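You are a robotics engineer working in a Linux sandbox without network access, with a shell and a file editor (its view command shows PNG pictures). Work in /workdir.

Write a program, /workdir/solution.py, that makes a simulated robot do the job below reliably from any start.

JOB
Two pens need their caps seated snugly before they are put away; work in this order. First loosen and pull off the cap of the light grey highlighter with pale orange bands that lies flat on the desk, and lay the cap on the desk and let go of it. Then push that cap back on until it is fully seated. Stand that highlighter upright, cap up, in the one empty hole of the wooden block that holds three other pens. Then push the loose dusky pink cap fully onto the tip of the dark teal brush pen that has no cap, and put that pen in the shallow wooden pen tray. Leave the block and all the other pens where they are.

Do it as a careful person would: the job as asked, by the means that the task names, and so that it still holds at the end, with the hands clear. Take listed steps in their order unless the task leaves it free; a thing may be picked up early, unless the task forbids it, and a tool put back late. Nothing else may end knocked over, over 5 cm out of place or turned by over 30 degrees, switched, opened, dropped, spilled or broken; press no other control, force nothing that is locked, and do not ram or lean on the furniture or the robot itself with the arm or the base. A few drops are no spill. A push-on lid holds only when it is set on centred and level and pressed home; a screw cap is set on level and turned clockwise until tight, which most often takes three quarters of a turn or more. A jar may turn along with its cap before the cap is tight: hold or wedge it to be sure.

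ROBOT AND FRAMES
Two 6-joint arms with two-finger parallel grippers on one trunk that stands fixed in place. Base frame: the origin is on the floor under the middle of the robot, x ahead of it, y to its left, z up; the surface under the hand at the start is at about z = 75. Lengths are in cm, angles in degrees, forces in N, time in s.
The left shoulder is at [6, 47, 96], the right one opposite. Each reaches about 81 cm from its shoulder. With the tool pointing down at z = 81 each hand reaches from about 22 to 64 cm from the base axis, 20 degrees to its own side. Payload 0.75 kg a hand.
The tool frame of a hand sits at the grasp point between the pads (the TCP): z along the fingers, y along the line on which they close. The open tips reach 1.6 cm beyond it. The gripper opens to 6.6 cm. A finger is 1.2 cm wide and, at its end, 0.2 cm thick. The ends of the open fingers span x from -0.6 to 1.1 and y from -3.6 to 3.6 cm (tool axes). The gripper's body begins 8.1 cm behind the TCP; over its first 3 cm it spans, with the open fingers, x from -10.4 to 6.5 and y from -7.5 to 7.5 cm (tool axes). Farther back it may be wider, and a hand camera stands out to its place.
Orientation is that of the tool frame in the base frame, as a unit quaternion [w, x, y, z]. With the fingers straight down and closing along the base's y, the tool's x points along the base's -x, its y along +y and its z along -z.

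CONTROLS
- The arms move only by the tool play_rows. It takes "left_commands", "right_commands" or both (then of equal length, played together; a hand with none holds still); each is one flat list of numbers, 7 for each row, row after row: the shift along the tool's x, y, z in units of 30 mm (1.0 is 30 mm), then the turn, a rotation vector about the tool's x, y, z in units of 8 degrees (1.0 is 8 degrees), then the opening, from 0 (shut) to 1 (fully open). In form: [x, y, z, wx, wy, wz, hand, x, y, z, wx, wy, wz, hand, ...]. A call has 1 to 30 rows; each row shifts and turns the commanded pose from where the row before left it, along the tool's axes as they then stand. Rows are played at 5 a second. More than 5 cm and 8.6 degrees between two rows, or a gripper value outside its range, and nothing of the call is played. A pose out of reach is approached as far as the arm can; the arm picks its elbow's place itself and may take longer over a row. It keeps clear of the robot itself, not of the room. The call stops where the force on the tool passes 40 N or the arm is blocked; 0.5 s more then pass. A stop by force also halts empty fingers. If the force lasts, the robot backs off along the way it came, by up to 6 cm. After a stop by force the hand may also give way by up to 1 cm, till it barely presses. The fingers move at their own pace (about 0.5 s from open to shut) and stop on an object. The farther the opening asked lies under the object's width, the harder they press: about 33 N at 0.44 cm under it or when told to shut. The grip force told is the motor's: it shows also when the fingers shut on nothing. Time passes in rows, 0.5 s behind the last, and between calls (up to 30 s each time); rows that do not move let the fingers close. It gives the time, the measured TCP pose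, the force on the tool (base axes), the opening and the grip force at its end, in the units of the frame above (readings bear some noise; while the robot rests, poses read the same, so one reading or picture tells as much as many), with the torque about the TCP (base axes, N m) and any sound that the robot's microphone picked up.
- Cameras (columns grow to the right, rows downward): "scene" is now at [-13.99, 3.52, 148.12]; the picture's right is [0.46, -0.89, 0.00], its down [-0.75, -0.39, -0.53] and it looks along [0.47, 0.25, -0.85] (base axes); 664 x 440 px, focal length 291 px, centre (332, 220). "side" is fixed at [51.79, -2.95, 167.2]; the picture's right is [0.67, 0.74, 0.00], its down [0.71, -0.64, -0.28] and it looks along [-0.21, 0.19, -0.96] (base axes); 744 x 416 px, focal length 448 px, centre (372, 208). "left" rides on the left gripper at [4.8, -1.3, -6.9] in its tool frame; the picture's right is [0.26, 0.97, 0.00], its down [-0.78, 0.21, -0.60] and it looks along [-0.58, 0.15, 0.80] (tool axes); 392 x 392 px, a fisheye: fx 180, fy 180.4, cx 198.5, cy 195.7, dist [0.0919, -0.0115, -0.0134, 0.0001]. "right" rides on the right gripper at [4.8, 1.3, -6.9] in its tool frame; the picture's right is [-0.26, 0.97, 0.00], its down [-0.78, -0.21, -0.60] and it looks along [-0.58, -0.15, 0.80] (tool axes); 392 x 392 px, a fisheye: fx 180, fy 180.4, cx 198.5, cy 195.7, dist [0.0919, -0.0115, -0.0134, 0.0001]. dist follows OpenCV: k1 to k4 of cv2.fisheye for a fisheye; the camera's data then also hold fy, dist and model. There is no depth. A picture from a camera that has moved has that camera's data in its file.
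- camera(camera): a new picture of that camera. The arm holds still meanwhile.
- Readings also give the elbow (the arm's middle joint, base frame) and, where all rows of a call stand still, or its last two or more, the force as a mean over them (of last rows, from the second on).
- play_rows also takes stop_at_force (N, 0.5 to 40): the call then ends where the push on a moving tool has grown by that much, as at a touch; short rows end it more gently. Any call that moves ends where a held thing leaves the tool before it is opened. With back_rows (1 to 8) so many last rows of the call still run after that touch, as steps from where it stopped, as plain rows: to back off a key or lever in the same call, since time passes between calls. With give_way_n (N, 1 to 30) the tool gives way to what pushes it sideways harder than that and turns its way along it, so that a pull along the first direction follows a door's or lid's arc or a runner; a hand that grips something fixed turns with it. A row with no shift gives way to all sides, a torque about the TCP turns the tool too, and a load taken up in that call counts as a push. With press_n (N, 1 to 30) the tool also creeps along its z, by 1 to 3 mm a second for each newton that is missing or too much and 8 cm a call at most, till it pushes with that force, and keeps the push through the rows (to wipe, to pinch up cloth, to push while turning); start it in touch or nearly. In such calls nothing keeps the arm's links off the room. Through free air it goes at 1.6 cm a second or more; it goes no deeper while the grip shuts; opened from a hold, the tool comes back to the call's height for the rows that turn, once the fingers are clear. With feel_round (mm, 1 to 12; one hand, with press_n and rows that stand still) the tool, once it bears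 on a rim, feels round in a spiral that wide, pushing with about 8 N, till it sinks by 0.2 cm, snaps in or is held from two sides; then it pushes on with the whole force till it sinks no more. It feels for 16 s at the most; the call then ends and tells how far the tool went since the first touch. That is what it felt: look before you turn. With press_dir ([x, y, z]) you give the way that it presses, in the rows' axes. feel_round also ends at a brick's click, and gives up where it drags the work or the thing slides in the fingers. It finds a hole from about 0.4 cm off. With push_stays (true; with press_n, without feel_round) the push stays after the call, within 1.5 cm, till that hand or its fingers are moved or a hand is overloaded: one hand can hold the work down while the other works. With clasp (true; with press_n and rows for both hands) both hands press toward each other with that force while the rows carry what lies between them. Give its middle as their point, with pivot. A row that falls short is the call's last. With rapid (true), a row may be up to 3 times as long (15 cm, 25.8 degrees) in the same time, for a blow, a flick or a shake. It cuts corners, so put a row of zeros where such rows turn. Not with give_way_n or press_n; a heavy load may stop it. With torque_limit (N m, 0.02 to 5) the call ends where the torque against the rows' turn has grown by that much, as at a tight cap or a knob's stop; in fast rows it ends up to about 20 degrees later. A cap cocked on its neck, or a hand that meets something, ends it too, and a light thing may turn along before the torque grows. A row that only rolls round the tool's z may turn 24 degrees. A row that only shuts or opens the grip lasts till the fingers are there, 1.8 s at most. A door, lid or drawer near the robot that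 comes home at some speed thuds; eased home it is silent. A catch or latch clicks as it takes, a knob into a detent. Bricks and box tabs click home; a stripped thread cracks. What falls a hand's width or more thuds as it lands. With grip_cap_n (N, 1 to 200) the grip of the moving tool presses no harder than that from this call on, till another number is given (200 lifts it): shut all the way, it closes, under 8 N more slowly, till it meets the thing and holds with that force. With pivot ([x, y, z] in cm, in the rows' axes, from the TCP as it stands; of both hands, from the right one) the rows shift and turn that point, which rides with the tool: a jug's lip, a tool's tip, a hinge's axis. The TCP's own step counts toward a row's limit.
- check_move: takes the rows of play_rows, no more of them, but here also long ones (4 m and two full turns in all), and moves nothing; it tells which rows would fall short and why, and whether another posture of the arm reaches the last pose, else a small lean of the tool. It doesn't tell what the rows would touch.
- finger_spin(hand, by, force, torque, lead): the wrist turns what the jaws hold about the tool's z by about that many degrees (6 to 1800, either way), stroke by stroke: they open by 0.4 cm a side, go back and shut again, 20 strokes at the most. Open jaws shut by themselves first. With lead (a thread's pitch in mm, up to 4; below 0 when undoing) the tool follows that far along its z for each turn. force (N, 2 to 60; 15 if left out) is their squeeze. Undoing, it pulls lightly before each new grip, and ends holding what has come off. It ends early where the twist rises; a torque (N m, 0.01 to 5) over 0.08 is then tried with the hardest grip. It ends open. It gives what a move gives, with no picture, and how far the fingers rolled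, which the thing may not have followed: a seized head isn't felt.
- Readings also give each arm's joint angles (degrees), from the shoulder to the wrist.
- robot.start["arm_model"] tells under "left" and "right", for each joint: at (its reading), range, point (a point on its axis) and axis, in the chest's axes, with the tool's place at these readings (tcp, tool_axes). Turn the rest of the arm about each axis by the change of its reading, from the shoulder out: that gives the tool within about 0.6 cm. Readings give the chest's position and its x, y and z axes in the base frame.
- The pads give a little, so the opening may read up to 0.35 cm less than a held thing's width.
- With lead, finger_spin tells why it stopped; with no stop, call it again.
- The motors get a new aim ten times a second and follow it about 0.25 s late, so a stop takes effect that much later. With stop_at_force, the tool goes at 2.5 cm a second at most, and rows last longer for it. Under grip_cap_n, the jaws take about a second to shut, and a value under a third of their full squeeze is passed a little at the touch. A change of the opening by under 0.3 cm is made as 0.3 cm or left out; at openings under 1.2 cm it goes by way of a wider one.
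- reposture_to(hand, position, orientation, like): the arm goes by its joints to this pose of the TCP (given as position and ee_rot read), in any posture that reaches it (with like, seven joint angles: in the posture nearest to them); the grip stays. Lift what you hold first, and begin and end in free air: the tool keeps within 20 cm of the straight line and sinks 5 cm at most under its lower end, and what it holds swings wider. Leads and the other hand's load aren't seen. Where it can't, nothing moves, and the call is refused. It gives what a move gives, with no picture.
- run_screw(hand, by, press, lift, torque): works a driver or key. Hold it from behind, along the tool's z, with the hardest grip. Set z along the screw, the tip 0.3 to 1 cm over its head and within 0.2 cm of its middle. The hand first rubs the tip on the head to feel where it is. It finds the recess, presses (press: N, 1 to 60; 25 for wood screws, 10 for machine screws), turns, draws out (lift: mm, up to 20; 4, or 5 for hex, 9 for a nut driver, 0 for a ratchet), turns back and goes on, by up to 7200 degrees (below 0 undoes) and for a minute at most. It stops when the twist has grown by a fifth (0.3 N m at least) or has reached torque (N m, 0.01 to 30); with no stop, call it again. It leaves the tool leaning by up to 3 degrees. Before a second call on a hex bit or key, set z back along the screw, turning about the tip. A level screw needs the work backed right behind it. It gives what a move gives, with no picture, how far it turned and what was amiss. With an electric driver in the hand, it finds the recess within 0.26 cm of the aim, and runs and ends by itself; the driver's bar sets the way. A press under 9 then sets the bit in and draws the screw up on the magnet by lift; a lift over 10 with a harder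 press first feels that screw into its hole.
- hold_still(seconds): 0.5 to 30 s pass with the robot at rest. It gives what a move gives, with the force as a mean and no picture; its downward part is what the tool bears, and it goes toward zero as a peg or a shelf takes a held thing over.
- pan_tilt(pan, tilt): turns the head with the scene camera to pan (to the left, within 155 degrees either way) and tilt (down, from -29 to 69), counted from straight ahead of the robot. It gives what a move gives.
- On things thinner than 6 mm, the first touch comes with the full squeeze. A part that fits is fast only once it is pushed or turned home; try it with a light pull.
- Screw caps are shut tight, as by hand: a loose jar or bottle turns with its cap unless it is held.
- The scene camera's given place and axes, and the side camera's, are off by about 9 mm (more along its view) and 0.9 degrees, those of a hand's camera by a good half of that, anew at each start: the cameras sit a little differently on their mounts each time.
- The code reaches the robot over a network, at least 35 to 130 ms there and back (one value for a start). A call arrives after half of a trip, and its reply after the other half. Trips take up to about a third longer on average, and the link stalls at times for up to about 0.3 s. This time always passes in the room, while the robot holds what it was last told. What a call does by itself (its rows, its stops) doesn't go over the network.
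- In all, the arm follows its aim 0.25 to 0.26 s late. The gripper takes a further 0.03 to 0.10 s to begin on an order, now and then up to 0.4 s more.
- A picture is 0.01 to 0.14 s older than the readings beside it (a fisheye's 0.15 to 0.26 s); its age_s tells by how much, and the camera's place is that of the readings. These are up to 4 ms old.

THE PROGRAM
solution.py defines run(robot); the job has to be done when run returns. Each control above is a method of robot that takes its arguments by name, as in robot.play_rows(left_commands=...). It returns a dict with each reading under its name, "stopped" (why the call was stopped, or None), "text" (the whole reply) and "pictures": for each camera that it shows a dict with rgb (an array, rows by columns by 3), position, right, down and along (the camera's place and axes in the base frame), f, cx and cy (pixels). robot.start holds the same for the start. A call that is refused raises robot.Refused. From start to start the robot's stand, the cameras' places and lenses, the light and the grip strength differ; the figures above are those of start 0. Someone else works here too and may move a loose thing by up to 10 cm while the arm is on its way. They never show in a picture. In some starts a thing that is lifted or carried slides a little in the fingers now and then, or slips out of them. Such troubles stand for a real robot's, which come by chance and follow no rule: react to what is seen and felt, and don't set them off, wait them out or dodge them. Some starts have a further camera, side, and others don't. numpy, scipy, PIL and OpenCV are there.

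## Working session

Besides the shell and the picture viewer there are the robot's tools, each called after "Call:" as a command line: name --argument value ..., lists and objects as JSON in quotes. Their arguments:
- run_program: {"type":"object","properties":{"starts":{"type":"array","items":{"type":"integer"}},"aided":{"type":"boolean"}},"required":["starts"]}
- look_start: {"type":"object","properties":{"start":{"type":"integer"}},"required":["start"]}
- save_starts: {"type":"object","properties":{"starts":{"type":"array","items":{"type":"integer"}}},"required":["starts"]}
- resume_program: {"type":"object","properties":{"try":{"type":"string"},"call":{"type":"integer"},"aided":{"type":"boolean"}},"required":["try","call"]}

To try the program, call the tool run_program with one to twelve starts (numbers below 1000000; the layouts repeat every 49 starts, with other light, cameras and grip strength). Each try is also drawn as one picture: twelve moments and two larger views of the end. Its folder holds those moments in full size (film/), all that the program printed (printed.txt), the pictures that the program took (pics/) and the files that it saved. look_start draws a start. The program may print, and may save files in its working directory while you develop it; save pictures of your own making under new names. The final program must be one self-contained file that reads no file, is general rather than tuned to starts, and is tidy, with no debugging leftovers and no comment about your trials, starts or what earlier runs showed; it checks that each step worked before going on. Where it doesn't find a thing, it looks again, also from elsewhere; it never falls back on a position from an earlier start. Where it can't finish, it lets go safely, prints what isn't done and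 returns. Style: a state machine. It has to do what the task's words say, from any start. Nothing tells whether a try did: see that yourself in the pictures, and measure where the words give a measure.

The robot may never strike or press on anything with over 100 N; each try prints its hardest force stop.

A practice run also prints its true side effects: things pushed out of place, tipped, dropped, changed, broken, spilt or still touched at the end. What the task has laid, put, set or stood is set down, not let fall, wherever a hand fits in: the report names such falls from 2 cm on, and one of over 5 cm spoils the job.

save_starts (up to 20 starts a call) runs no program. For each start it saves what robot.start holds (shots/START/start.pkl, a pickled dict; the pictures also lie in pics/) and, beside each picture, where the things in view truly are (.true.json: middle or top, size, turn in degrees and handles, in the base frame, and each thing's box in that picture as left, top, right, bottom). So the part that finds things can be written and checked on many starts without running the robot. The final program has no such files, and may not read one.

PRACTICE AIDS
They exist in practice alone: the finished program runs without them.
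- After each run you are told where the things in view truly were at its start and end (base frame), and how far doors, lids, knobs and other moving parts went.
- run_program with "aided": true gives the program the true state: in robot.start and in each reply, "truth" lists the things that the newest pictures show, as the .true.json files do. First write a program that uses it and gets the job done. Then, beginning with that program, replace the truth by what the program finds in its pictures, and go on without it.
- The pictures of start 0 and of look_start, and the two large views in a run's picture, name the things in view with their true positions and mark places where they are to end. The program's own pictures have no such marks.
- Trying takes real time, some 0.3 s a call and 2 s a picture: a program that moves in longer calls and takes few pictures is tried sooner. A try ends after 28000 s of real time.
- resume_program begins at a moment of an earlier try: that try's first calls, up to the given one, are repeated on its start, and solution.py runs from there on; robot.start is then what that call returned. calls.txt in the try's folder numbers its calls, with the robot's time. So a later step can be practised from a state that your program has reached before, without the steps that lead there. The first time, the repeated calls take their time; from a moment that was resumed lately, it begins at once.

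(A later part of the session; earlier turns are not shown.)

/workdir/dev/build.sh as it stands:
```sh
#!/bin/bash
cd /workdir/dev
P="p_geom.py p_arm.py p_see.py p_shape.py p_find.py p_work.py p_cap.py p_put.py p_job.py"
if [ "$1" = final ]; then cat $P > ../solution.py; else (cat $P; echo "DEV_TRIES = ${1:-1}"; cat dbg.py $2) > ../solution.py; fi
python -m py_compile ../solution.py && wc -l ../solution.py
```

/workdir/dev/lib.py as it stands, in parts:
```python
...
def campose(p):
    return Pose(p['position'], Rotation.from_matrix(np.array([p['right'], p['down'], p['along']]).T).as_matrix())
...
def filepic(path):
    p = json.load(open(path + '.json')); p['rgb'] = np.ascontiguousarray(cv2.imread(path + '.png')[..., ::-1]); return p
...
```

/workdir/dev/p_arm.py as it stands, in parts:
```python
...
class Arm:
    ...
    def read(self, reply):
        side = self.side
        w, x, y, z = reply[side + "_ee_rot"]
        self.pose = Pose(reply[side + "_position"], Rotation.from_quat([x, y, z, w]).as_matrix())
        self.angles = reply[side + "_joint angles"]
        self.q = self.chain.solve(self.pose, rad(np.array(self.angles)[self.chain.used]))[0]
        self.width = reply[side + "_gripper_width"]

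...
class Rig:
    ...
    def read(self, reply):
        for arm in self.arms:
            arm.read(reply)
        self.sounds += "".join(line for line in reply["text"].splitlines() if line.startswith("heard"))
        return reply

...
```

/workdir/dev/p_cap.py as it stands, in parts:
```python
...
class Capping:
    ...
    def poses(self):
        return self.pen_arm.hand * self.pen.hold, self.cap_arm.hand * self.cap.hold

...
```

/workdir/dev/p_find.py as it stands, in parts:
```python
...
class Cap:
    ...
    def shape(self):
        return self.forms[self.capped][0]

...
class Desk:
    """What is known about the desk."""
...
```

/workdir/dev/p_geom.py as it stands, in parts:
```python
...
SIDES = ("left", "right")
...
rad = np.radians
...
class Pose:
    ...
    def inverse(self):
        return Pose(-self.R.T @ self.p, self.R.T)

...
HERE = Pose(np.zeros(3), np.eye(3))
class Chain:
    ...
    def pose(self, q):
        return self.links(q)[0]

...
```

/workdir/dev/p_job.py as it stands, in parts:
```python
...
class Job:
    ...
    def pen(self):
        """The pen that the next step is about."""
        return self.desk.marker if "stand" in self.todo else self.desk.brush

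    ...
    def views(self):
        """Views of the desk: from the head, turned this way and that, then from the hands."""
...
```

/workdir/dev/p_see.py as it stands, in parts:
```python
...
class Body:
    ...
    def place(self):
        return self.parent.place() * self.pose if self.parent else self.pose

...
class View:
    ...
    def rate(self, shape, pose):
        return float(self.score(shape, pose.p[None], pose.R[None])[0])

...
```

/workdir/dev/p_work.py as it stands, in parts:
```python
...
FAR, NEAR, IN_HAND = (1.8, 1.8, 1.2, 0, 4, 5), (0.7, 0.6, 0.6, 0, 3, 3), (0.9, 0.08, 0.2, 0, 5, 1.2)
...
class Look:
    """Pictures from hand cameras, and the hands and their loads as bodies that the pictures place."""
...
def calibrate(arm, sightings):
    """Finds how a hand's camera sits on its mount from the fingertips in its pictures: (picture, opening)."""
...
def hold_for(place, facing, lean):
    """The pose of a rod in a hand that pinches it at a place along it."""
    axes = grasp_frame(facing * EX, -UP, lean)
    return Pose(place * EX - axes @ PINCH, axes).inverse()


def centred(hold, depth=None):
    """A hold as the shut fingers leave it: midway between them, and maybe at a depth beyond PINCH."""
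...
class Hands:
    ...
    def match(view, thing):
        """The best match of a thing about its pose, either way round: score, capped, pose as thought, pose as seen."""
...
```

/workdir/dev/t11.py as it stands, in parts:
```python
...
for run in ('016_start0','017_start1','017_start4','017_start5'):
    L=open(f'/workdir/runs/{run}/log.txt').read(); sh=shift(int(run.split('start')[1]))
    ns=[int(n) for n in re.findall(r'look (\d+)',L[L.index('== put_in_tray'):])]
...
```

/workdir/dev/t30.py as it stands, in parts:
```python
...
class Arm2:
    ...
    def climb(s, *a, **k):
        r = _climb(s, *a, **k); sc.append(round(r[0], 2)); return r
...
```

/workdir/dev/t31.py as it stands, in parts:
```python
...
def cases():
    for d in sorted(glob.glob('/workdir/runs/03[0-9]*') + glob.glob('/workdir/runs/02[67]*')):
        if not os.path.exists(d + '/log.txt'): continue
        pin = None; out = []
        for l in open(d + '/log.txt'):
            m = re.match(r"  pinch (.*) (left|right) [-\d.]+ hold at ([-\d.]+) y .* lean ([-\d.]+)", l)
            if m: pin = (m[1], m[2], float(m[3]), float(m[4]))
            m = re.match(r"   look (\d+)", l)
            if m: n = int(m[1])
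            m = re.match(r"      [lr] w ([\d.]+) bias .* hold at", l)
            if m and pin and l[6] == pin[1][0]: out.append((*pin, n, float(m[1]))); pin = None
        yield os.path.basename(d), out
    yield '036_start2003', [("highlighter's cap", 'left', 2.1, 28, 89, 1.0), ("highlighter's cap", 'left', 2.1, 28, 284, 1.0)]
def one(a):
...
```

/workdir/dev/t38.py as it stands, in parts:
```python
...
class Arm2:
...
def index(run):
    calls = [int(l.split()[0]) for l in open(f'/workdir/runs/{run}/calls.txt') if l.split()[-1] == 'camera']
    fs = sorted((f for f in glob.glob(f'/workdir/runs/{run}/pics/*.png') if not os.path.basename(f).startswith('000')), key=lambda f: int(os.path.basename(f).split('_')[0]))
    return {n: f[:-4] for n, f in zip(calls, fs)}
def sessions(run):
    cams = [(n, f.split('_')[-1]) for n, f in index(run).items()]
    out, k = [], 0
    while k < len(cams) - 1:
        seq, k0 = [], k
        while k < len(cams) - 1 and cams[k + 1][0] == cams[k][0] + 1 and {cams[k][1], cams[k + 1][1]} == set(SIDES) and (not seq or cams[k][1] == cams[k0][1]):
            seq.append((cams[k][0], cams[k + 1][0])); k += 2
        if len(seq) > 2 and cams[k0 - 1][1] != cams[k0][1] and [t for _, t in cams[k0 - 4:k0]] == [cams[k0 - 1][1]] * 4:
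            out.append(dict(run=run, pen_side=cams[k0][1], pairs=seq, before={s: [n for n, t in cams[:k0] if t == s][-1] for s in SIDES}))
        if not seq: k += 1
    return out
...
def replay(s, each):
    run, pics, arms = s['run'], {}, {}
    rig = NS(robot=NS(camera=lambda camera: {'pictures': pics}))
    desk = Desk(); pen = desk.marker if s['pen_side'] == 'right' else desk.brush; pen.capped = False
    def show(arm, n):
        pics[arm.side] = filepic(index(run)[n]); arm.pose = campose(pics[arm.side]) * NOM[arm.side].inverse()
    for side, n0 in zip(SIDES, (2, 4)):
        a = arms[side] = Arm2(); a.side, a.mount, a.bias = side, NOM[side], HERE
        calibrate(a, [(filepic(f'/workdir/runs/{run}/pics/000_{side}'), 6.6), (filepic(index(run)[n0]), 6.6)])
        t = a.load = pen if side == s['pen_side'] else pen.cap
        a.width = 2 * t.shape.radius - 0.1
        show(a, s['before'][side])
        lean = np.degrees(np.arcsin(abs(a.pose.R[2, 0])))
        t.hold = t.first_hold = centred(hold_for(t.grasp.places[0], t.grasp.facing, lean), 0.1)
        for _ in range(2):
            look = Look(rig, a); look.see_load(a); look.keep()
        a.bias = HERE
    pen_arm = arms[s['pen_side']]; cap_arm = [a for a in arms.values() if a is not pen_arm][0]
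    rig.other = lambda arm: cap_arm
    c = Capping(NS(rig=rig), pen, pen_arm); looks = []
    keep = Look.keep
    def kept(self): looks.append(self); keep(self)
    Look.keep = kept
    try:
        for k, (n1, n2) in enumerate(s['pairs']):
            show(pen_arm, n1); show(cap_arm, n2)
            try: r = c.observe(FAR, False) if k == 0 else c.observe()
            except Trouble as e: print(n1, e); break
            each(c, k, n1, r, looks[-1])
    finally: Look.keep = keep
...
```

View /workdir/m.png

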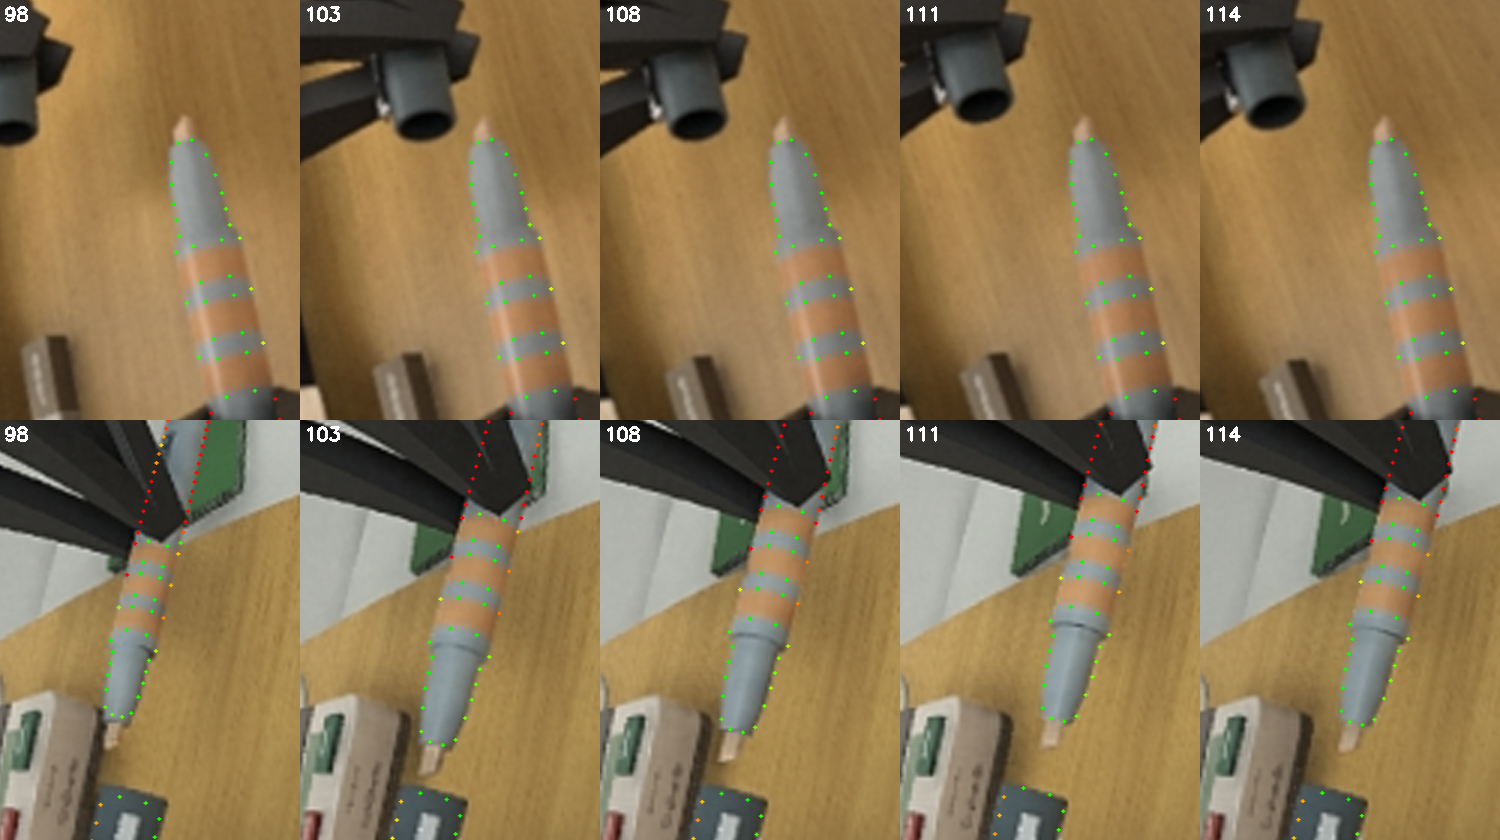

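```bash
cd /workdir/dev; export OMP_NUM_THREADS=1; python t38.py 039_start8128 0 3 5 7 20 29; cp ../m.png /tmp/a.png; python t38.py 039_start524287 0 3 4 5 6 7; cp ../m.png /tmp/b.png; python t38.py 039_start27182 0 | tail -8; python - <<'EOF'
import cv2, numpy as np
im = np.vstack([cv2.imread(f'/tmp/{k}.png') for k in 'ab'])
cv2.imwrite('/workdir/m.png', cv2.resize(im, None, fx=0.9, fy=0.9, interpolation=cv2.INTER_AREA))
EOF
```

```text
98 [3.25 3.24 4.19 0.  ] [ 2.96 -1.32] [0.71, 0.64, 0.51] | [-3.36  0.25] 26 | [2.52 0.12] 27
103 [3.45 0.98 1.76 1.  ] [0.97 0.12] [0.72, 0.61, 0.58, 0.35] | [-3.36  0.22] 26 | [2.51 0.07] 24
108 [3.05 0.1  0.6  1.  ] [0.02 0.1 ] [0.72, 0.58, 0.58, 0.36] | [-3.35  0.24] 26 | [2.48 0.04] 24
113 [2.1  0.11 0.41 1.  ] [0.04 0.1 ] [0.69, 0.49, 0.55, 0.33] | [-3.36  0.24] 26 | [2.47 0.08] 25
118 [1.97 0.17 0.49 1.  ] [0.04 0.16] [0.68, 0.53, 0.56, 0.36] | [-3.36  0.28] 28 | [2.49 0.05] 24
123 [2.35 0.28 0.64 1.  ] [ 0.25 -0.14] [0.67, 0.59, 0.57, 0.36] | [-3.35  0.23] 26 | [2.5  0.07] 25
128 [2.73 0.33 0.72 1.  ] [ 0.3  -0.13] [0.71, 0.59, 0.57, 0.36] | [-3.36  0.27] 26 | [2.49 0.05] 25
133 [2.99 0.07 0.48 1.  ] [ 0.06 -0.04] [0.72, 0.59, 0.57, 0.42] | [-3.36  0.26] 25 | [2.49 0.04] 25
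138 [2.08 0.21 0.86 1.  ] [-0.09 -0.19] [0.68, 0.56, 0.55, 0.35] | [-3.35  0.25] 27 | [2.51 0.09] 25
143 [2.37 0.14 0.32 1.  ] [ 0.04 -0.14] [0.7, 0.59, 0.57, 0.36] | [-3.35  0.24] 27 | [2.49 0.03] 24
146 [2.64 0.14 0.58 1.  ] [ 0.14 -0.02] [0.7, 0.57, 0.57, 0.37] | [-3.36  0.25] 25 | [2.49 0.05] 25
149 [2.54 0.13 0.45 1.  ] [0.07 0.11] [0.69, 0.56, 0.57, 0.39] | [-3.36  0.25] 25 | [2.5  0.06] 24
153 [2.5  0.1  0.51 1.  ] [ 0.09 -0.04] [0.69, 0.6, 0.57, 0.36] | [-3.36  0.25] 26 | [2.49 0.04] 24
157 [2.11 0.03 0.28 1.  ] [0.03 0.02] [0.68, 0.53, 0.55, 0.33] | [-3.35  0.25] 28 | [2.49 0.05] 25
162 [2.   0.24 2.25 1.  ] [0.09 0.22] [0.73, 0.49, 0.6, 0.34] | [-3.35  0.25] 28 | [2.48 0.06] 24
167 [2.31 0.24 0.42 1.  ] [ 0.23 -0.05] [0.68, 0.58, 0.58, 0.35] | [-3.35  0.23] 26 | [2.48 0.06] 24
171 [2.39 0.12 0.86 1.  ] [0.12 0.01] [0.69, 0.58, 0.58, 0.34] | [-3.35  0.24] 26 | [2.49 0.02] 24
176 [2.13 0.11 0.45 1.  ] [0.11 0.02] [0.68, 0.52, 0.55, 0.36] | [-3.35  0.24] 26 | [2.48 0.09] 25
181 [2.   0.18 2.32 1.  ] [0.17 0.02] [0.69, 0.58, 0.59, 0.35] | [-3.35  0.24] 27 | [2.48 0.05] 24
186 [2.23 0.28 0.67 1.  ] [ 0.24 -0.14] [0.67, 0.53, 0.56, 0.36] | [-3.35  0.26] 27 | [2.47 0.03] 25
191 [2.65 0.3  0.45 1.  ] [ 0.3  -0.07] [0.7, 0.61, 0.57, 0.37] | [-3.35  0.23] 25 | [2.48 0.04] 25
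196 [2.97 0.19 0.38 1.  ] [ 0.19 -0.01] [0.71, 0.57, 0.56, 0.4] | [-3.36  0.26] 25 | [2.5  0.06] 25
200 [3.04 0.1  0.35 1.  ] [ 0.1 -0. ] [0.72, 0.57, 0.58, 0.35] | [-3.36  0.26] 25 | [2.49 0.02] 24
203 [2.11 0.06 0.99 1.  ] [ 0.05 -0.03] [0.67, 0.54, 0.56, 0.34] | [-3.35  0.26] 27 | [2.51 0.06] 25
208 [1.98 0.14 2.89 1.  ] [ 0.12 -0.07] [0.73, 0.52, 0.62, 0.36] | [-3.35  0.28] 27 | [2.48 0.06] 25
213 [2.26 0.28 0.46 1.  ] [ 0.24 -0.14] [0.66, 0.58, 0.57, 0.36] | [-3.35  0.23] 26 | [2.49 0.09] 24
216 [2.71 0.15 0.56 1.  ] [ 0.13 -0.08] [0.71, 0.59, 0.57, 0.41] | [-3.35  0.23] 24 | [2.49 0.05] 25
221 [2.63 0.25 0.3  1.  ] [0.24 0.05] [0.69, 0.57, 0.58, 0.39] | [-3.35  0.23] 24 | [2.49 0.02] 24
224 [3.04 0.06 0.62 1.  ] [0.06 0.02] [0.71, 0.59, 0.57, 0.42] | [-3.35  0.24] 24 | [2.49 0.04] 24
229 [2.04 0.07 0.41 1.  ] [-0.04 -0.06] [0.67, 0.54, 0.56, 0.33] | [-3.34  0.25] 26 | [2.47 0.08] 25
234 [0.82 0.07 1.03 1.  ] [-0.04  0.06] [0.7, 0.58, 0.57, 0.41] | [-3.35  0.34] 28 | [2.49 0.01] 24
101 [5.1  3.06 4.93 0.  ] [ 3.01 -0.57] [0.72, 0.61, 0.52] | [-3.27  0.15] 28 | [ 2.21 -0.03] 27
106 [3.25 0.3  0.67 1.  ] [0.2  0.23] [0.73, 0.59, 0.61, 0.27] | [-3.27  0.18] 27 | [ 2.22 -0.05] 26
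109 [2.99 0.02 1.05 1.  ] [-0.    0.02] [0.73, 0.57, 0.6, 0.28] | [-3.26  0.18] 27 | [ 2.21 -0.04] 26
114 [2.04 0.02 2.33 1.  ] [-0.02 -0.01] [0.69, 0.51, 0.59, 0.18] | [-3.29  0.29] 29 | [ 2.23 -0.01] 25
117 [0.79 0.08 1.63 1.  ] [0.01 0.08] [0.71, 0.56, 0.61, 0.35] | [-3.3   0.32] 30 | [ 2.23 -0.01] 26
122 [0.49 0.05 0.51 1.  ] [-0.05  0.01] [0.7, 0.58, 0.61, 0.37] | [-3.29  0.31] 29 | [ 2.22 -0.05] 27
137 [0.24 0.04 5.7  1.  ] [-0.01  0.03] [0.72, 0.65, 0.68, 0.38] | [-2.97  0.33] 24 | [ 2.05 -0.14] 25
155 [0.23 0.04 2.93 1.  ] [-0.04  0.01] [0.67, 0.66, 0.59, 0.4] | [-2.35  0.26] 25 | [ 2.03 -0.13] 25
175 [0.32 0.06 4.48 1.  ] [-0.03  0.05] [0.65, 0.68, 0.59, 0.35] | [-1.66  0.17] 21 | [ 1.99 -0.01] 26
105 [3.06 0.17 1.54 1.  ] [-0.09 -0.14] [0.74, 0.69, 0.59, 0.28] | [-3.53  0.17] 27 | [ 2.29 -0.08] 24
110 [3.11 0.03 0.3  1.  ] [0.02 0.02] [0.74, 0.74, 0.59, 0.26] | [-3.53  0.18] 27 | [ 2.28 -0.09] 24
114 [2.04 0.12 2.31 1.  ] [-0.07  0.09] [0.68, 0.66, 0.57, 0.22] | [-3.54  0.22] 29 | [ 2.28 -0.08] 24
119 [0.99 0.05 4.08 1.  ] [-0.05  0.01] [0.7, 0.67, 0.6, 0.41] | [-3.56  0.27] 31 | [ 2.3  -0.13] 22
124 [0.3  0.08 1.25 1.  ] [-0.05 -0.07] [0.68, 0.66, 0.59, 0.38] | [-3.55  0.24] 30 | [ 2.3 -0.1] 23
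138 [0.59 0.14 1.26 1.  ] [-0.05 -0.14] [0.63, 0.68, 0.58, 0.38] | [-3.52  0.22] 29 | [ 2.25 -0.07] 24
157 [0.57 0.03 5.64 1.  ] [ 0.02 -0.02] [0.59, 0.64, 0.66, 0.33] | [-3.31  0.21] 25 | [ 2.23 -0.1 ] 25
169 [0.1  0.04 0.69 1.  ] [-0.03  0.03] [0.59, 0.65, 0.67, 0.38] | [-3.28  0.16] 24 | [ 2.23 -0.05] 25
```

View /workdir/m.png

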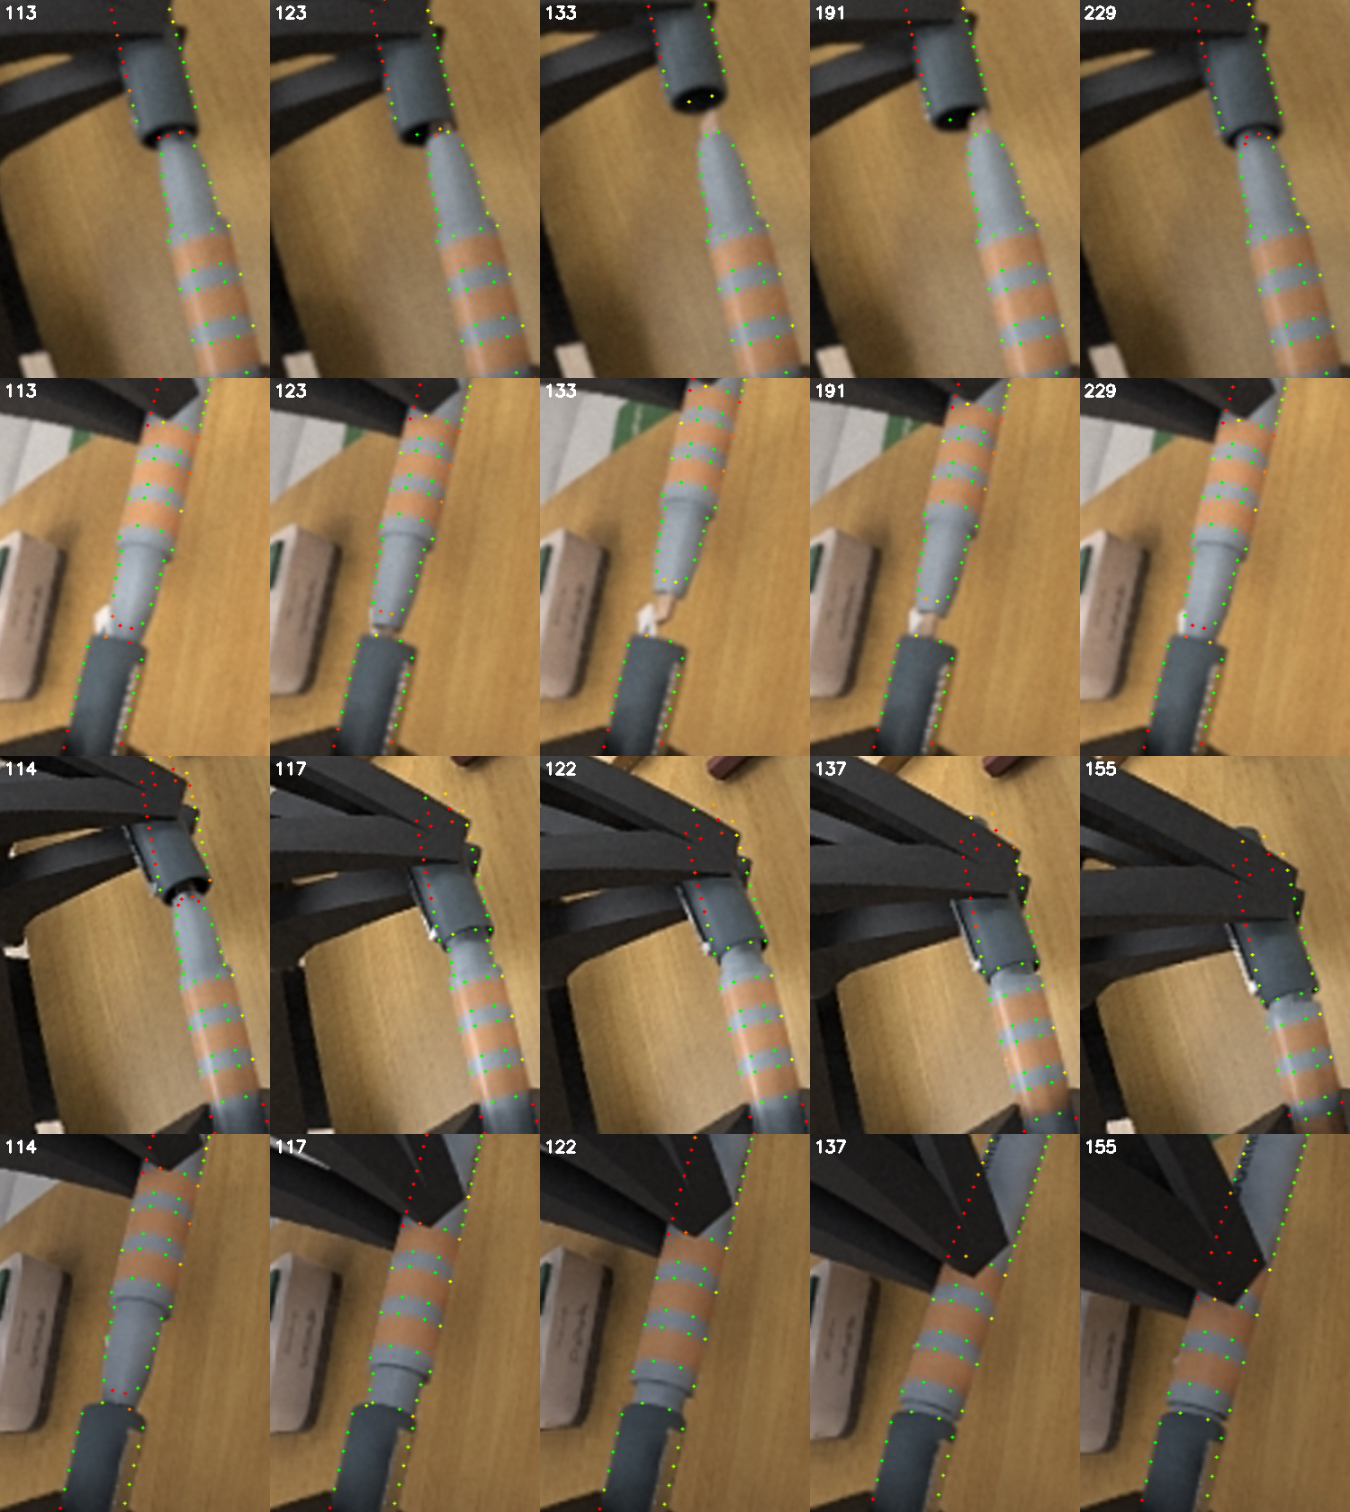

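```bash
cd /workdir/dev; export OMP_NUM_THREADS=1; cat > t39.py <<'EOF'
from t38 import *
from multiprocessing import Pool
def one(s):
    run, pics = s['run'], {}
    rig = NS(robot=NS(camera=lambda camera: {'pictures': pics}))
    desk = Desk(); pen = desk.marker if s['pen_side'] == 'right' else desk.brush
    side = 'left' if s['pen_side'] == 'right' else 'right'
    a = Arm2(); a.side, a.mount, a.bias = side, NOM[side], HERE
    calibrate(a, [(filepic(f'/workdir/runs/{run}/pics/000_{side}'), 6.6), (filepic(index(run)[2 if side == 'left' else 4]), 6.6)])
    t = a.load = pen.cap; a.width = 2 * t.shape.radius - 0.1
    pics[side] = filepic(index(run)[s['before'][side]]); a.pose = campose(pics[side]) * NOM[side].inverse()
    lean = np.degrees(np.arcsin(abs(a.pose.R[2, 0]))); out = []
    for d in (0.1, -0.4, -0.9, -1.4):
        t.hold = t.first_hold = centred(hold_for(t.grasp.places[0], t.grasp.facing, lean), d)
        look = Look(rig, a); out.append(look.views[side].climb(t.shape, look.loads[a].place(), IN_HAND)[0])
    return f"{run[:3]}_{run[9:]:7s}{s['pen_side'][0]} {s['pairs'][0][0]:3d} n{len(s['pairs']):2d} " + ' '.join(f'{v:.2f}' for v in out), np.array(out), len(s['pairs']), s['pen_side']
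if __name__ == '__main__':
    S = [s for d in sorted(glob.glob('/workdir/runs/03[3-9]*') + glob.glob('/workdir/runs/04*')) for s in sessions(os.path.basename(d))]
    R = Pool(4).map(one, S, 1)
    for side in SIDES:
        G = sorted((r for r in R if r[3] == side), key=lambda r: -(r[1][2:].max() - r[1][0]))
        print(side, len(G), 'median', np.median([r[1] for r in G], 0))
        for r in G[:9]: print(r[0], f'{r[1][2:].max() - r[1][0]:.2f}')
        print('long:', [r[0] for r in G[9:] if r[2] > 13])
EOF
time python t39.py
```

```text
multiprocessing.pool.RemoteTraceback: 
"""
Traceback (most recent call last):
  File "/workdir/dev/t39.py", line 15, in one
    look = Look(rig, a); out.append(look.views[side].climb(t.shape, look.loads[a].place(), IN_HAND)[0])
                                    ~~~~~~~~~~^^^^^^
KeyError: 'right'
"""

The above exception was the direct cause of the following exception:

Traceback (most recent call last):
  File "/workdir/dev/t39.py", line 19, in <module>
    R = Pool(4).map(one, S, 1)
KeyError: 'right'

real	0m19.605s
user	0m36.991s
sys	0m1.292s
```

```bash
cd /workdir/dev; export OMP_NUM_THREADS=1; sed -i 's/look.views\[side\]/look.views[a]/' t39.py; time python t39.py
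```

```text
multiprocessing.pool.RemoteTraceback: 
"""
Traceback (most recent call last):
  File "/workdir/dev/t39.py", line 9, in one
    calibrate(a, [(filepic(f'/workdir/runs/{run}/pics/000_{side}'), 6.6), (filepic(index(run)[2 if side == 'left' else 4]), 6.6)])
                                                                                   ~~~~~~~~~~^^^^^^^^^^^^^^^^^^^^^^^^^^^^
KeyError: 4
"""

The above exception was the direct cause of the following exception:

Traceback (most recent call last):
  File "/workdir/dev/t39.py", line 19, in <module>
    R = Pool(4).map(one, S, 1)
KeyError: 4

real	0m41.198s
user	1m18.938s
sys	0m1.913s
```

```bash
cd /workdir/dev; export OMP_NUM_THREADS=1; python - <<'EOF'
import re
s = open('t38.py').read()
s = s.replace("filepic(index(run)[n0])", "filepic(parked(run, side))").replace("def sessions(run):", "def parked(run, side): return [f for f in index(run).values() if f.endswith(side)][0]\ndef sessions(run):")
open('t38.py', 'w').write(s)
s = open('t39.py').read()
s = s.replace("filepic(index(run)[2 if side == 'left' else 4])", "filepic(parked(run, side))")
open('t39.py', 'w').write(s)
EOF
time python t39.py 2>&1 | tail -30
```

```text
left 76 median [0.69 0.69 0.67 0.61]
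039_142857 l 242 n 8 0.71 0.74 0.74 0.68 0.03
037_4242   l 391 n 8 0.61 0.65 0.64 0.58 0.03
033_47     l 273 n 8 0.71 0.75 0.74 0.67 0.03
040_4242   l 238 n 8 0.58 0.61 0.61 0.55 0.03
034_55     l 301 n 8 0.76 0.79 0.78 0.70 0.03
038_103    l 238 n 9 0.62 0.65 0.64 0.60 0.02
037_31337  l 243 n 9 0.67 0.69 0.69 0.64 0.02
039_362880 l 330 n 8 0.71 0.73 0.73 0.68 0.02
038_27     l 283 n 7 0.64 0.67 0.66 0.61 0.02
long: ['033_53     l 253 n29 0.74 0.74 0.69 0.67']
right 83 median [0.7  0.69 0.67 0.63]
033_43     r 101 n10 0.44 0.68 0.65 0.67 0.23
033_39     r  98 n 7 0.63 0.63 0.69 0.67 0.06
037_7919   r  96 n 8 0.67 0.71 0.72 0.71 0.05
036_2003   r  95 n31 0.73 0.77 0.75 0.76 0.03
034_43     r  96 n 7 0.66 0.67 0.68 0.66 0.02
034_1480   r  98 n25 0.65 0.66 0.66 0.53 0.02
033_53     r  99 n 8 0.72 0.73 0.74 0.72 0.02
039_142857 r 100 n 7 0.61 0.62 0.62 0.51 0.01
033_52     r  98 n 8 0.72 0.73 0.72 0.71 0.01
long: ['039_8128   r  98 n31 0.69 0.68 0.70 0.69', '037_918273 r 103 n28 0.65 0.64 0.63 0.50', '039_362880 r  96 n27 0.72 0.71 0.70 0.65', '033_47     r  96 n14 0.74 0.69 0.68 0.66', '039_1234   r  98 n14 0.78 0.76 0.72 0.71', '037_577215 r  95 n20 0.81 0.75 0.70 0.68', '034_55     r 101 n20 0.82 0.78 0.69 0.66']
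real	0m41.738s
user	1m20.136s
sys	0m1.798s
```

```bash
cd /workdir/dev; export OMP_NUM_THREADS=1; cat > t40.py <<'EOF'
from t38 import *
import re
from multiprocessing import Pool
def truths(run):
    out, n = {}, None
    if not os.path.exists(f'/workdir/runs/{run}/log.txt'): return out
    for l in open(f'/workdir/runs/{run}/log.txt'):
        if l.startswith('   look'): n = int(l.split()[1])
        m = re.match(r'      ([lr]) w .* true \[(.*)\] y([-\d.]+) t([-\d.]+)', l)
        if m:
            h, e = rad(float(m[3]) - 90), rad(90 - float(m[4]))
            out[n, m[1]] = (np.array(eval(m[2])), np.array([np.cos(h) * np.cos(e), np.sin(h) * np.cos(e), np.sin(e)]))
    return out
def one(s):
    T, rows = truths(s['run']), []
    def each(c, k, n, r, look):
        pen, cap = c.poses(); e = [np.nan] * 3
        if (n + 1, 'l') in T and (n + 1, 'r') in T:
            (pc, pa), (cc, ca) = T[n + 1, c.pen_arm.side[0]], T[n + 1, c.cap_arm.side[0]]
            v = cc - ca * c.cap.shape.centre[0] - pc; v -= pa * (v @ pa)
            w = cap.p - pen.p; w -= pen.R[:, 0] * (w @ pen.R[:, 0])
            e = [*((w - v) @ cap.R[:, 1:]), np.degrees(((cap.R[:, 0] - pen.R[:, 0]) - (ca - pa)) @ cap.R[:, 2])]
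        S = look.sights[-1]
        rows.append([k, *r, S.view.rate(S.shape, S.body.place()) if len(look.sights) > 3 else np.nan, *e])
    replay(s, each)
    return np.array(rows)
if __name__ == '__main__':
    if len(sys.argv) > 1: exec(open(sys.argv[1]).read())
    S = [s for d in sorted(glob.glob('/workdir/runs/03[3-9]*') + glob.glob('/workdir/runs/040*')) for s in sessions(os.path.basename(d))]
    S = [dict(s, pairs=s['pairs'][:10]) for s in S if (os.path.exists(f"/workdir/runs/{s['run']}/log.txt") and (s['pen_side'] == 'right' or s['run'] > '035')) or s['run'] in ('039_start1234', '036_start2003', '037_start4242', '036_start4242') and s['pairs'][0][0] < 120]
    R = Pool(4).map(one, S, 1)
    for side in SIDES:
        A = np.vstack([r for s, r in zip(S, R) if s['pen_side'] == side and len(r) and not np.isnan(r[0, -1])]); A = A[A[:, 0] > 0]
        tip = 2.35 if side == 'right' else 3.85
        for name, sel in (('out', A[:, 1] > tip), ('at', (A[:, 1] <= tip) & (A[:, 1] > tip - 0.9)), ('in', (A[:, 1] <= tip - 0.9) & (A[:, 1] > 0.25))):
            B = A[sel]; print(side, name, len(B), 'both', B[:, 4].mean().round(2), 'rate', np.nanpercentile(B[:, 5], (2, 10, 50)), 'err y z tilt mean', np.nanmean(B[:, 6:], 0), 'sd', np.nanstd(B[:, 6:], 0), 'max', np.nanmax(np.abs(B[:, 6:]), 0))
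    for s, r in zip(S, R):
        if len(r) and np.isnan(r[0, -1]): print(s['run'], 'aside', r[:8, 2], 'rate', r[:8, 5])
EOF
time python t40.py
```

```text
175 the highlighter does not show where it should be
left out 52 both 1.0 rate [0.44 0.46 0.55] err y z tilt mean [-0.14 -0.07 -0.46] sd [0.38 0.24 2.74] max [1.08 0.64 7.75]
left at 20 both 1.0 rate [0.42 0.43 0.6 ] err y z tilt mean [-0.12 -0.1  -1.  ] sd [0.33 0.22 2.13] max [0.99 0.59 5.88]
left in 54 both 1.0 rate [0.41 0.48 0.56] err y z tilt mean [-0.03 -0.04 -0.03] sd [0.25 0.16 2.02] max [0.69 0.49 6.46]
right out 109 both 0.97 rate [0.25 0.3  0.42] err y z tilt mean [-0.18  0.05 -2.15] sd [0.63 0.59 9.05] max [ 1.57  2.82 47.64]
right at 77 both 1.0 rate [0.22 0.29 0.43] err y z tilt mean [-0.17  0.09 -3.41] sd [0.53 0.47 8.62] max [ 1.3   2.66 49.35]
right in 42 both 1.0 rate [0.22 0.37 0.5 ] err y z tilt mean [-0.09  0.06 -3.24] sd [0.54 0.53 9.9 ] max [ 1.32  2.41 48.94]
036_start2003 aside [3.38 0.44 0.24 0.12 0.06 0.03 0.06 0.08] rate [nan nan nan nan nan nan nan nan]
037_start4242 aside [3.27 0.97 0.11 0.09 0.07 0.05] rate [ nan 0.3  0.35 0.32 0.41 0.39]
039_start1234 aside [2.65 0.49 0.34 0.21 0.12 0.19 0.24 0.24] rate [nan nan nan nan nan nan nan nan]
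real	2m47.670s
user	5m28.465s
sys	0m1.472s
```

```bash
cd /workdir/dev; for f in p_*.py; do cmp $f bak6/$f; done; ./build.sh final; cmp ../solution.py final_v3.py && echo same; wc -l ../solution.py; ls /workdir
```

```text
1972 ../solution.py
same
1972 ../solution.py
__pycache__
dev
m.png
m2.png
pics
runs
shots
solution.py
start0
summ.py
```

```bash
cd /workdir/dev; cat p_cap.py
```

```text
# ---------------------------------------------------------------- pulling a cap off and pushing it on

Stance = namedtuple("Stance", "worth roll pose balls")


class Capping:
    """One hand holds a pen and the other its cap, face to face over the desk."""

    def __init__(self, hands, pen, pen_arm):
        self.hands, self.rig, self.pen, self.cap = hands, hands.rig, pen, pen.cap
        self.pen_arm, self.cap_arm = pen_arm, hands.rig.other(pen_arm)

    def poses(self):
        return self.pen_arm.hand * self.pen.hold, self.cap_arm.hand * self.cap.hold

    def misfit(self):
        """The cap's mouth against the pen's shoulder: cm along the pen, cm aside, degrees of tilt."""
        pen, cap = self.poses()
        mouth = pen.local(cap.p)
        return mouth[0], norm(mouth[1:]), angle_between(pen.R[:, 0], cap.R[:, 0])

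    def joined(self):
        """Whether the cap in the one hand may be over the tip in the other."""
        if self.cap_arm.load is not self.cap:
            return False
        gap, aside, _ = self.misfit()
        return -6 < gap < self.pen.tip_length + 1 and aside < 3

    def hand_over(self):
        """A pen that has left its fingers may hang in the cap, and so counts as the load of the cap's hand."""
        pen = self.pen
        pen.hold, pen.first_hold, pen.capped, pen.in_doubt = self.cap.hold, self.cap.first_hold, True, True
        self.pen_arm.load, self.cap_arm.load = None, pen

    def stances(self, arm, frame, clearance):
        """The ways in which an arm can hold its part on an axis, rated by ease, room and the bare desk behind."""
        hold = self.pen.hold if arm is self.pen_arm else self.cap.hold
        for roll in range(-60, 61, 15):
            pose = rolled(frame, roll)
            hand = pose * hold.inverse()
            q = arm.chain.posture(hand)
            margin = arm.chain.margin(q)
            if margin < 3:
                continue
            balls, eye = arm.balls(q, 2.0, loaded=False), (hand * arm.mount).p
            rays = frame.point(np.outer((-2, 1, 4, 7), EX)) - eye
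            backdrop = np.minimum(clearance(eye + rays * (DESK - eye[2]) / rays[:, 2:]), 3).mean()
            room = min(self.rig.room(balls), 3.8)
            if height(balls) > 3.5 and room > 1.8:
                yield Stance(2.4 * min(margin, 20) + 0.3 * margin + 6 * backdrop + 4 * room, roll, pose, balls)

    def plan(self):
        """Poses of pen and cap, joined, that both arms reach well and that their cameras see from two sides."""
        clearance, best = self.hands.desk.clearance(), (-np.inf, None, None)
        for x, y, turn in product((35, 38, 41), range(-20, 5, 6), range(-20, 21, 10)):
            frame = level((x, y, DESK + 9), 90 * self.cap_arm.outward[1] + turn)
            for pen, cap in product(*(self.stances(arm, frame, clearance) for arm in (self.pen_arm, self.cap_arm))):
                askew = abs(abs(pen.roll - cap.roll) - 90)
                worth = pen.worth + cap.worth + min(clearance(frame.p[None])[0], 8) - 0.15 * askew + self.hands.whim()
                if askew < 20 and worth > best[0] and ball_gap(pen.balls, cap.balls) > 1.2:
                    best = (worth, pen.pose, cap.pose)
        if best[1] is None:
            raise Trouble("there is no room for both hands to work")
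        return best[1:]

    def shows_cap(self):
        """Whether the camera of the pen's hand shows the cap on the pen."""
        look = Look(self.rig, self.pen_arm)
        view, pose = look.views[self.pen_arm], look.loads[self.pen_arm].place()
        bare, capped = (view.climb(self.pen.forms[form][1], pose, IN_HAND)[0] for form in (False, True))
        return capped > bare - 0.12

    def clasp(self):
        """The empty hand takes hold of the cap that is on the pen."""
        rig, arm, pen, cap = self.rig, self.cap_arm, self.pen, self.cap
        cap.hold = hold_for(cap.grasp.places[0], cap.grasp.facing, 28)
        pen_pose, cap_pose = self.plan()
        rig.travel(self.pen_arm, pen_pose * pen.hold.inverse())
        if not self.shows_cap():
            pen.capped, pen.in_doubt = False, True
            raise Trouble(f"the {cap.name} has come off the pen")
        rig.grip(arm, 5.0)
        rig.travel(arm, cap_pose.shifted(7 * cap_pose.R[:, 2]) * cap.hold.inverse())
        for above, width, slack in ((3, 4.5, FAR), (1.2, 3.0, NEAR), (-0.15, 3.0, NEAR), (-0.15, 2.2, NEAR)):
            look = Look(rig, self.pen_arm, arm)
            look.see_load(self.pen_arm)
            look.see(arm, pen.shape, look.loads[self.pen_arm], slack, 0.35, pen.name)
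            look.keep()
            seat = upright(self.poses()[0], cap_pose.R[:, 2])
            rig.grip(arm, width)
            rig.move({arm: seat.shifted(above * seat.R[:, 2]) * cap.hold.inverse()}, 0.12, 2)
        rig.grip(arm, 0)
        if not arm.pinches:
            raise Trouble(f"the fingers missed the {cap.name}")
        cap.hold = cap.first_hold = centred(arm.hand.inverse() * self.poses()[0])
        arm.load, pen.capped, pen.in_doubt = cap, False, True

    def observe(self, slack=NEAR, close=True):
        """Both cameras look at both things. Gives the misfit, and whether both cameras saw it."""
        pen_arm, cap_arm = self.pen_arm, self.cap_arm
        look, (pen, cap) = Look(self.rig, pen_arm, cap_arm), self.pen.with_cap_at(self.misfit()[0])
        look.see_load(pen_arm, pen)
        look.see_load(cap_arm, cap)
        look.see(cap_arm, pen, look.loads[pen_arm], slack, 0.25, self.pen.name)
        from_both_sides = close and look.see(pen_arm, cap, look.loads[cap_arm], slack, 0.3)
        look.keep()
        return *self.misfit(), from_both_sides

    def align(self, gap, free=True):
        """Brings pen and cap into line, the mouth so far from the shoulder. The arm that is more at ease moves."""
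        pen, cap = self.poses()
        arm = max(self.rig.arms, key=lambda arm: arm.chain.margin(arm.q))
        own, other = (cap, slid(pen, gap)) if arm is self.cap_arm else (slid(pen, gap), cap)
        goal = arm.hand.turned(turning(own.R[:, 0], other.R[:, 0]), own.p).shifted(other.p - own.p)
        self.rig.move({arm: goal}, 0.1, 3, free)

    def draw_apart(self, stays=None):
        """Draws the cap straight off the tip, starting from poses of the hands."""
        goals = dict(stays or {arm: arm.hand for arm in self.rig.arms})
        goals[self.cap_arm] = goals[self.cap_arm].shifted(self.poses()[0].R[:, 0] * (self.pen.tip_length + 2.5))
        self.rig.move(goals, free=False)

    def pull_off(self):
        rig, axis = self.rig, self.poses()[0].R[:, 0]
        stays = {arm: arm.hand for arm in rig.arms}
        parted = rig.squeeze({self.pen_arm: -axis, self.cap_arm: axis}, np.arange(2, 21.0),
                             lambda: "pop" in rig.sounds or self.misfit()[0] > 1.2)
        if not parted:
            self.let_go()
            raise Trouble(f"the {self.cap.name} does not come off")
        self.draw_apart(stays)
        if self.observe(close=False)[0] < self.pen.tip_length:
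            raise Trouble(f"the {self.cap.name} is not clear of the pen")
        self.pen.in_doubt = False

    def meet(self):
        """Brings pen and cap face to face, the cap a little drawn back, so that its camera sees more of the pen."""
        pen_pose, cap_pose = self.plan()
        goals = {self.pen_arm: pen_pose * self.pen.hold.inverse(), self.cap_arm: cap_pose * self.cap.hold.inverse()}
        mover = max(goals, key=lambda arm: arm.chain.margin(arm.chain.posture(goals[arm])))
        apart = cap_pose.R @ [self.pen.tip_length + 2, 0, 3]
        goals[mover] = goals[mover].shifted(apart if mover is self.cap_arm else -apart)
        for arm in (self.rig.other(mover), mover):
            self.rig.travel(arm, goals[arm])
        self.observe(FAR, False)

    def thread(self):
        """Slides the cap over the tip by sight: on while they are in line, back where the rim catches."""
        wanted = clear = self.pen.tip_length + 0.7
        over_nib = self.pen.tip[-1][0] + 0.4
        self.pen.in_doubt = True
        for _ in range(30):
            self.align(wanted, free=wanted >= over_nib)
            gap, aside, tilt, from_both_sides = self.observe()
            if gap < (0.7 if wanted > 0.1 else 1.05) and aside < 0.25:
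                return
            if aside > 0.4:
                wanted = clear
            elif aside > 0.2 or gap > wanted + 0.45:
                wanted = min(gap + 0.5, clear)
            elif tilt < 2.5 and (wanted < over_nib or aside < 0.12 and from_both_sides):
                wanted = over_nib if wanted > over_nib + 0.3 else max(min(wanted, gap) - 1.2, 0.1)
        raise Trouble(f"the {self.cap.name} does not go over the tip")

    def press(self):
        """Pushes the cap home till it snaps, and leaves it on the pen."""
        rig = self.rig
        for _ in range(3):
            axis = self.poses()[0].R[:, 0]
            ended = rig.squeeze({self.pen_arm: axis, self.cap_arm: -axis}, np.arange(4, 27.0, 2),
                                lambda: "snap" in rig.sounds or self.misfit()[0] < -1.6)
            rig.play({arm: [arm.rest(arm.q)] * 2 for arm in rig.arms})
            snapped = "snap" in rig.sounds
            if ended and not snapped:
                raise Trouble(f"the {self.cap.name} has gone past the tip")
            if self.observe()[0] < 0.4 and snapped:
                self.let_go()
                self.pen.in_doubt = False
                return
            self.align(0.3, free=False)
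        raise Trouble(f"the {self.cap.name} does not snap on")

    def let_go(self):
        """The cap stays on the pen, and its hand withdraws."""
        arm, away = self.cap_arm, self.poses()[1].R @ [0.4, 0, 1]
        arm.load, self.pen.capped = None, True
        self.rig.play({arm: [arm.rest(arm.q)] * 2 for arm in self.rig.arms})
        self.rig.grip(arm, 3.5)
        self.rig.move({arm: arm.hand.shifted(6 * away)}, free=False)
```

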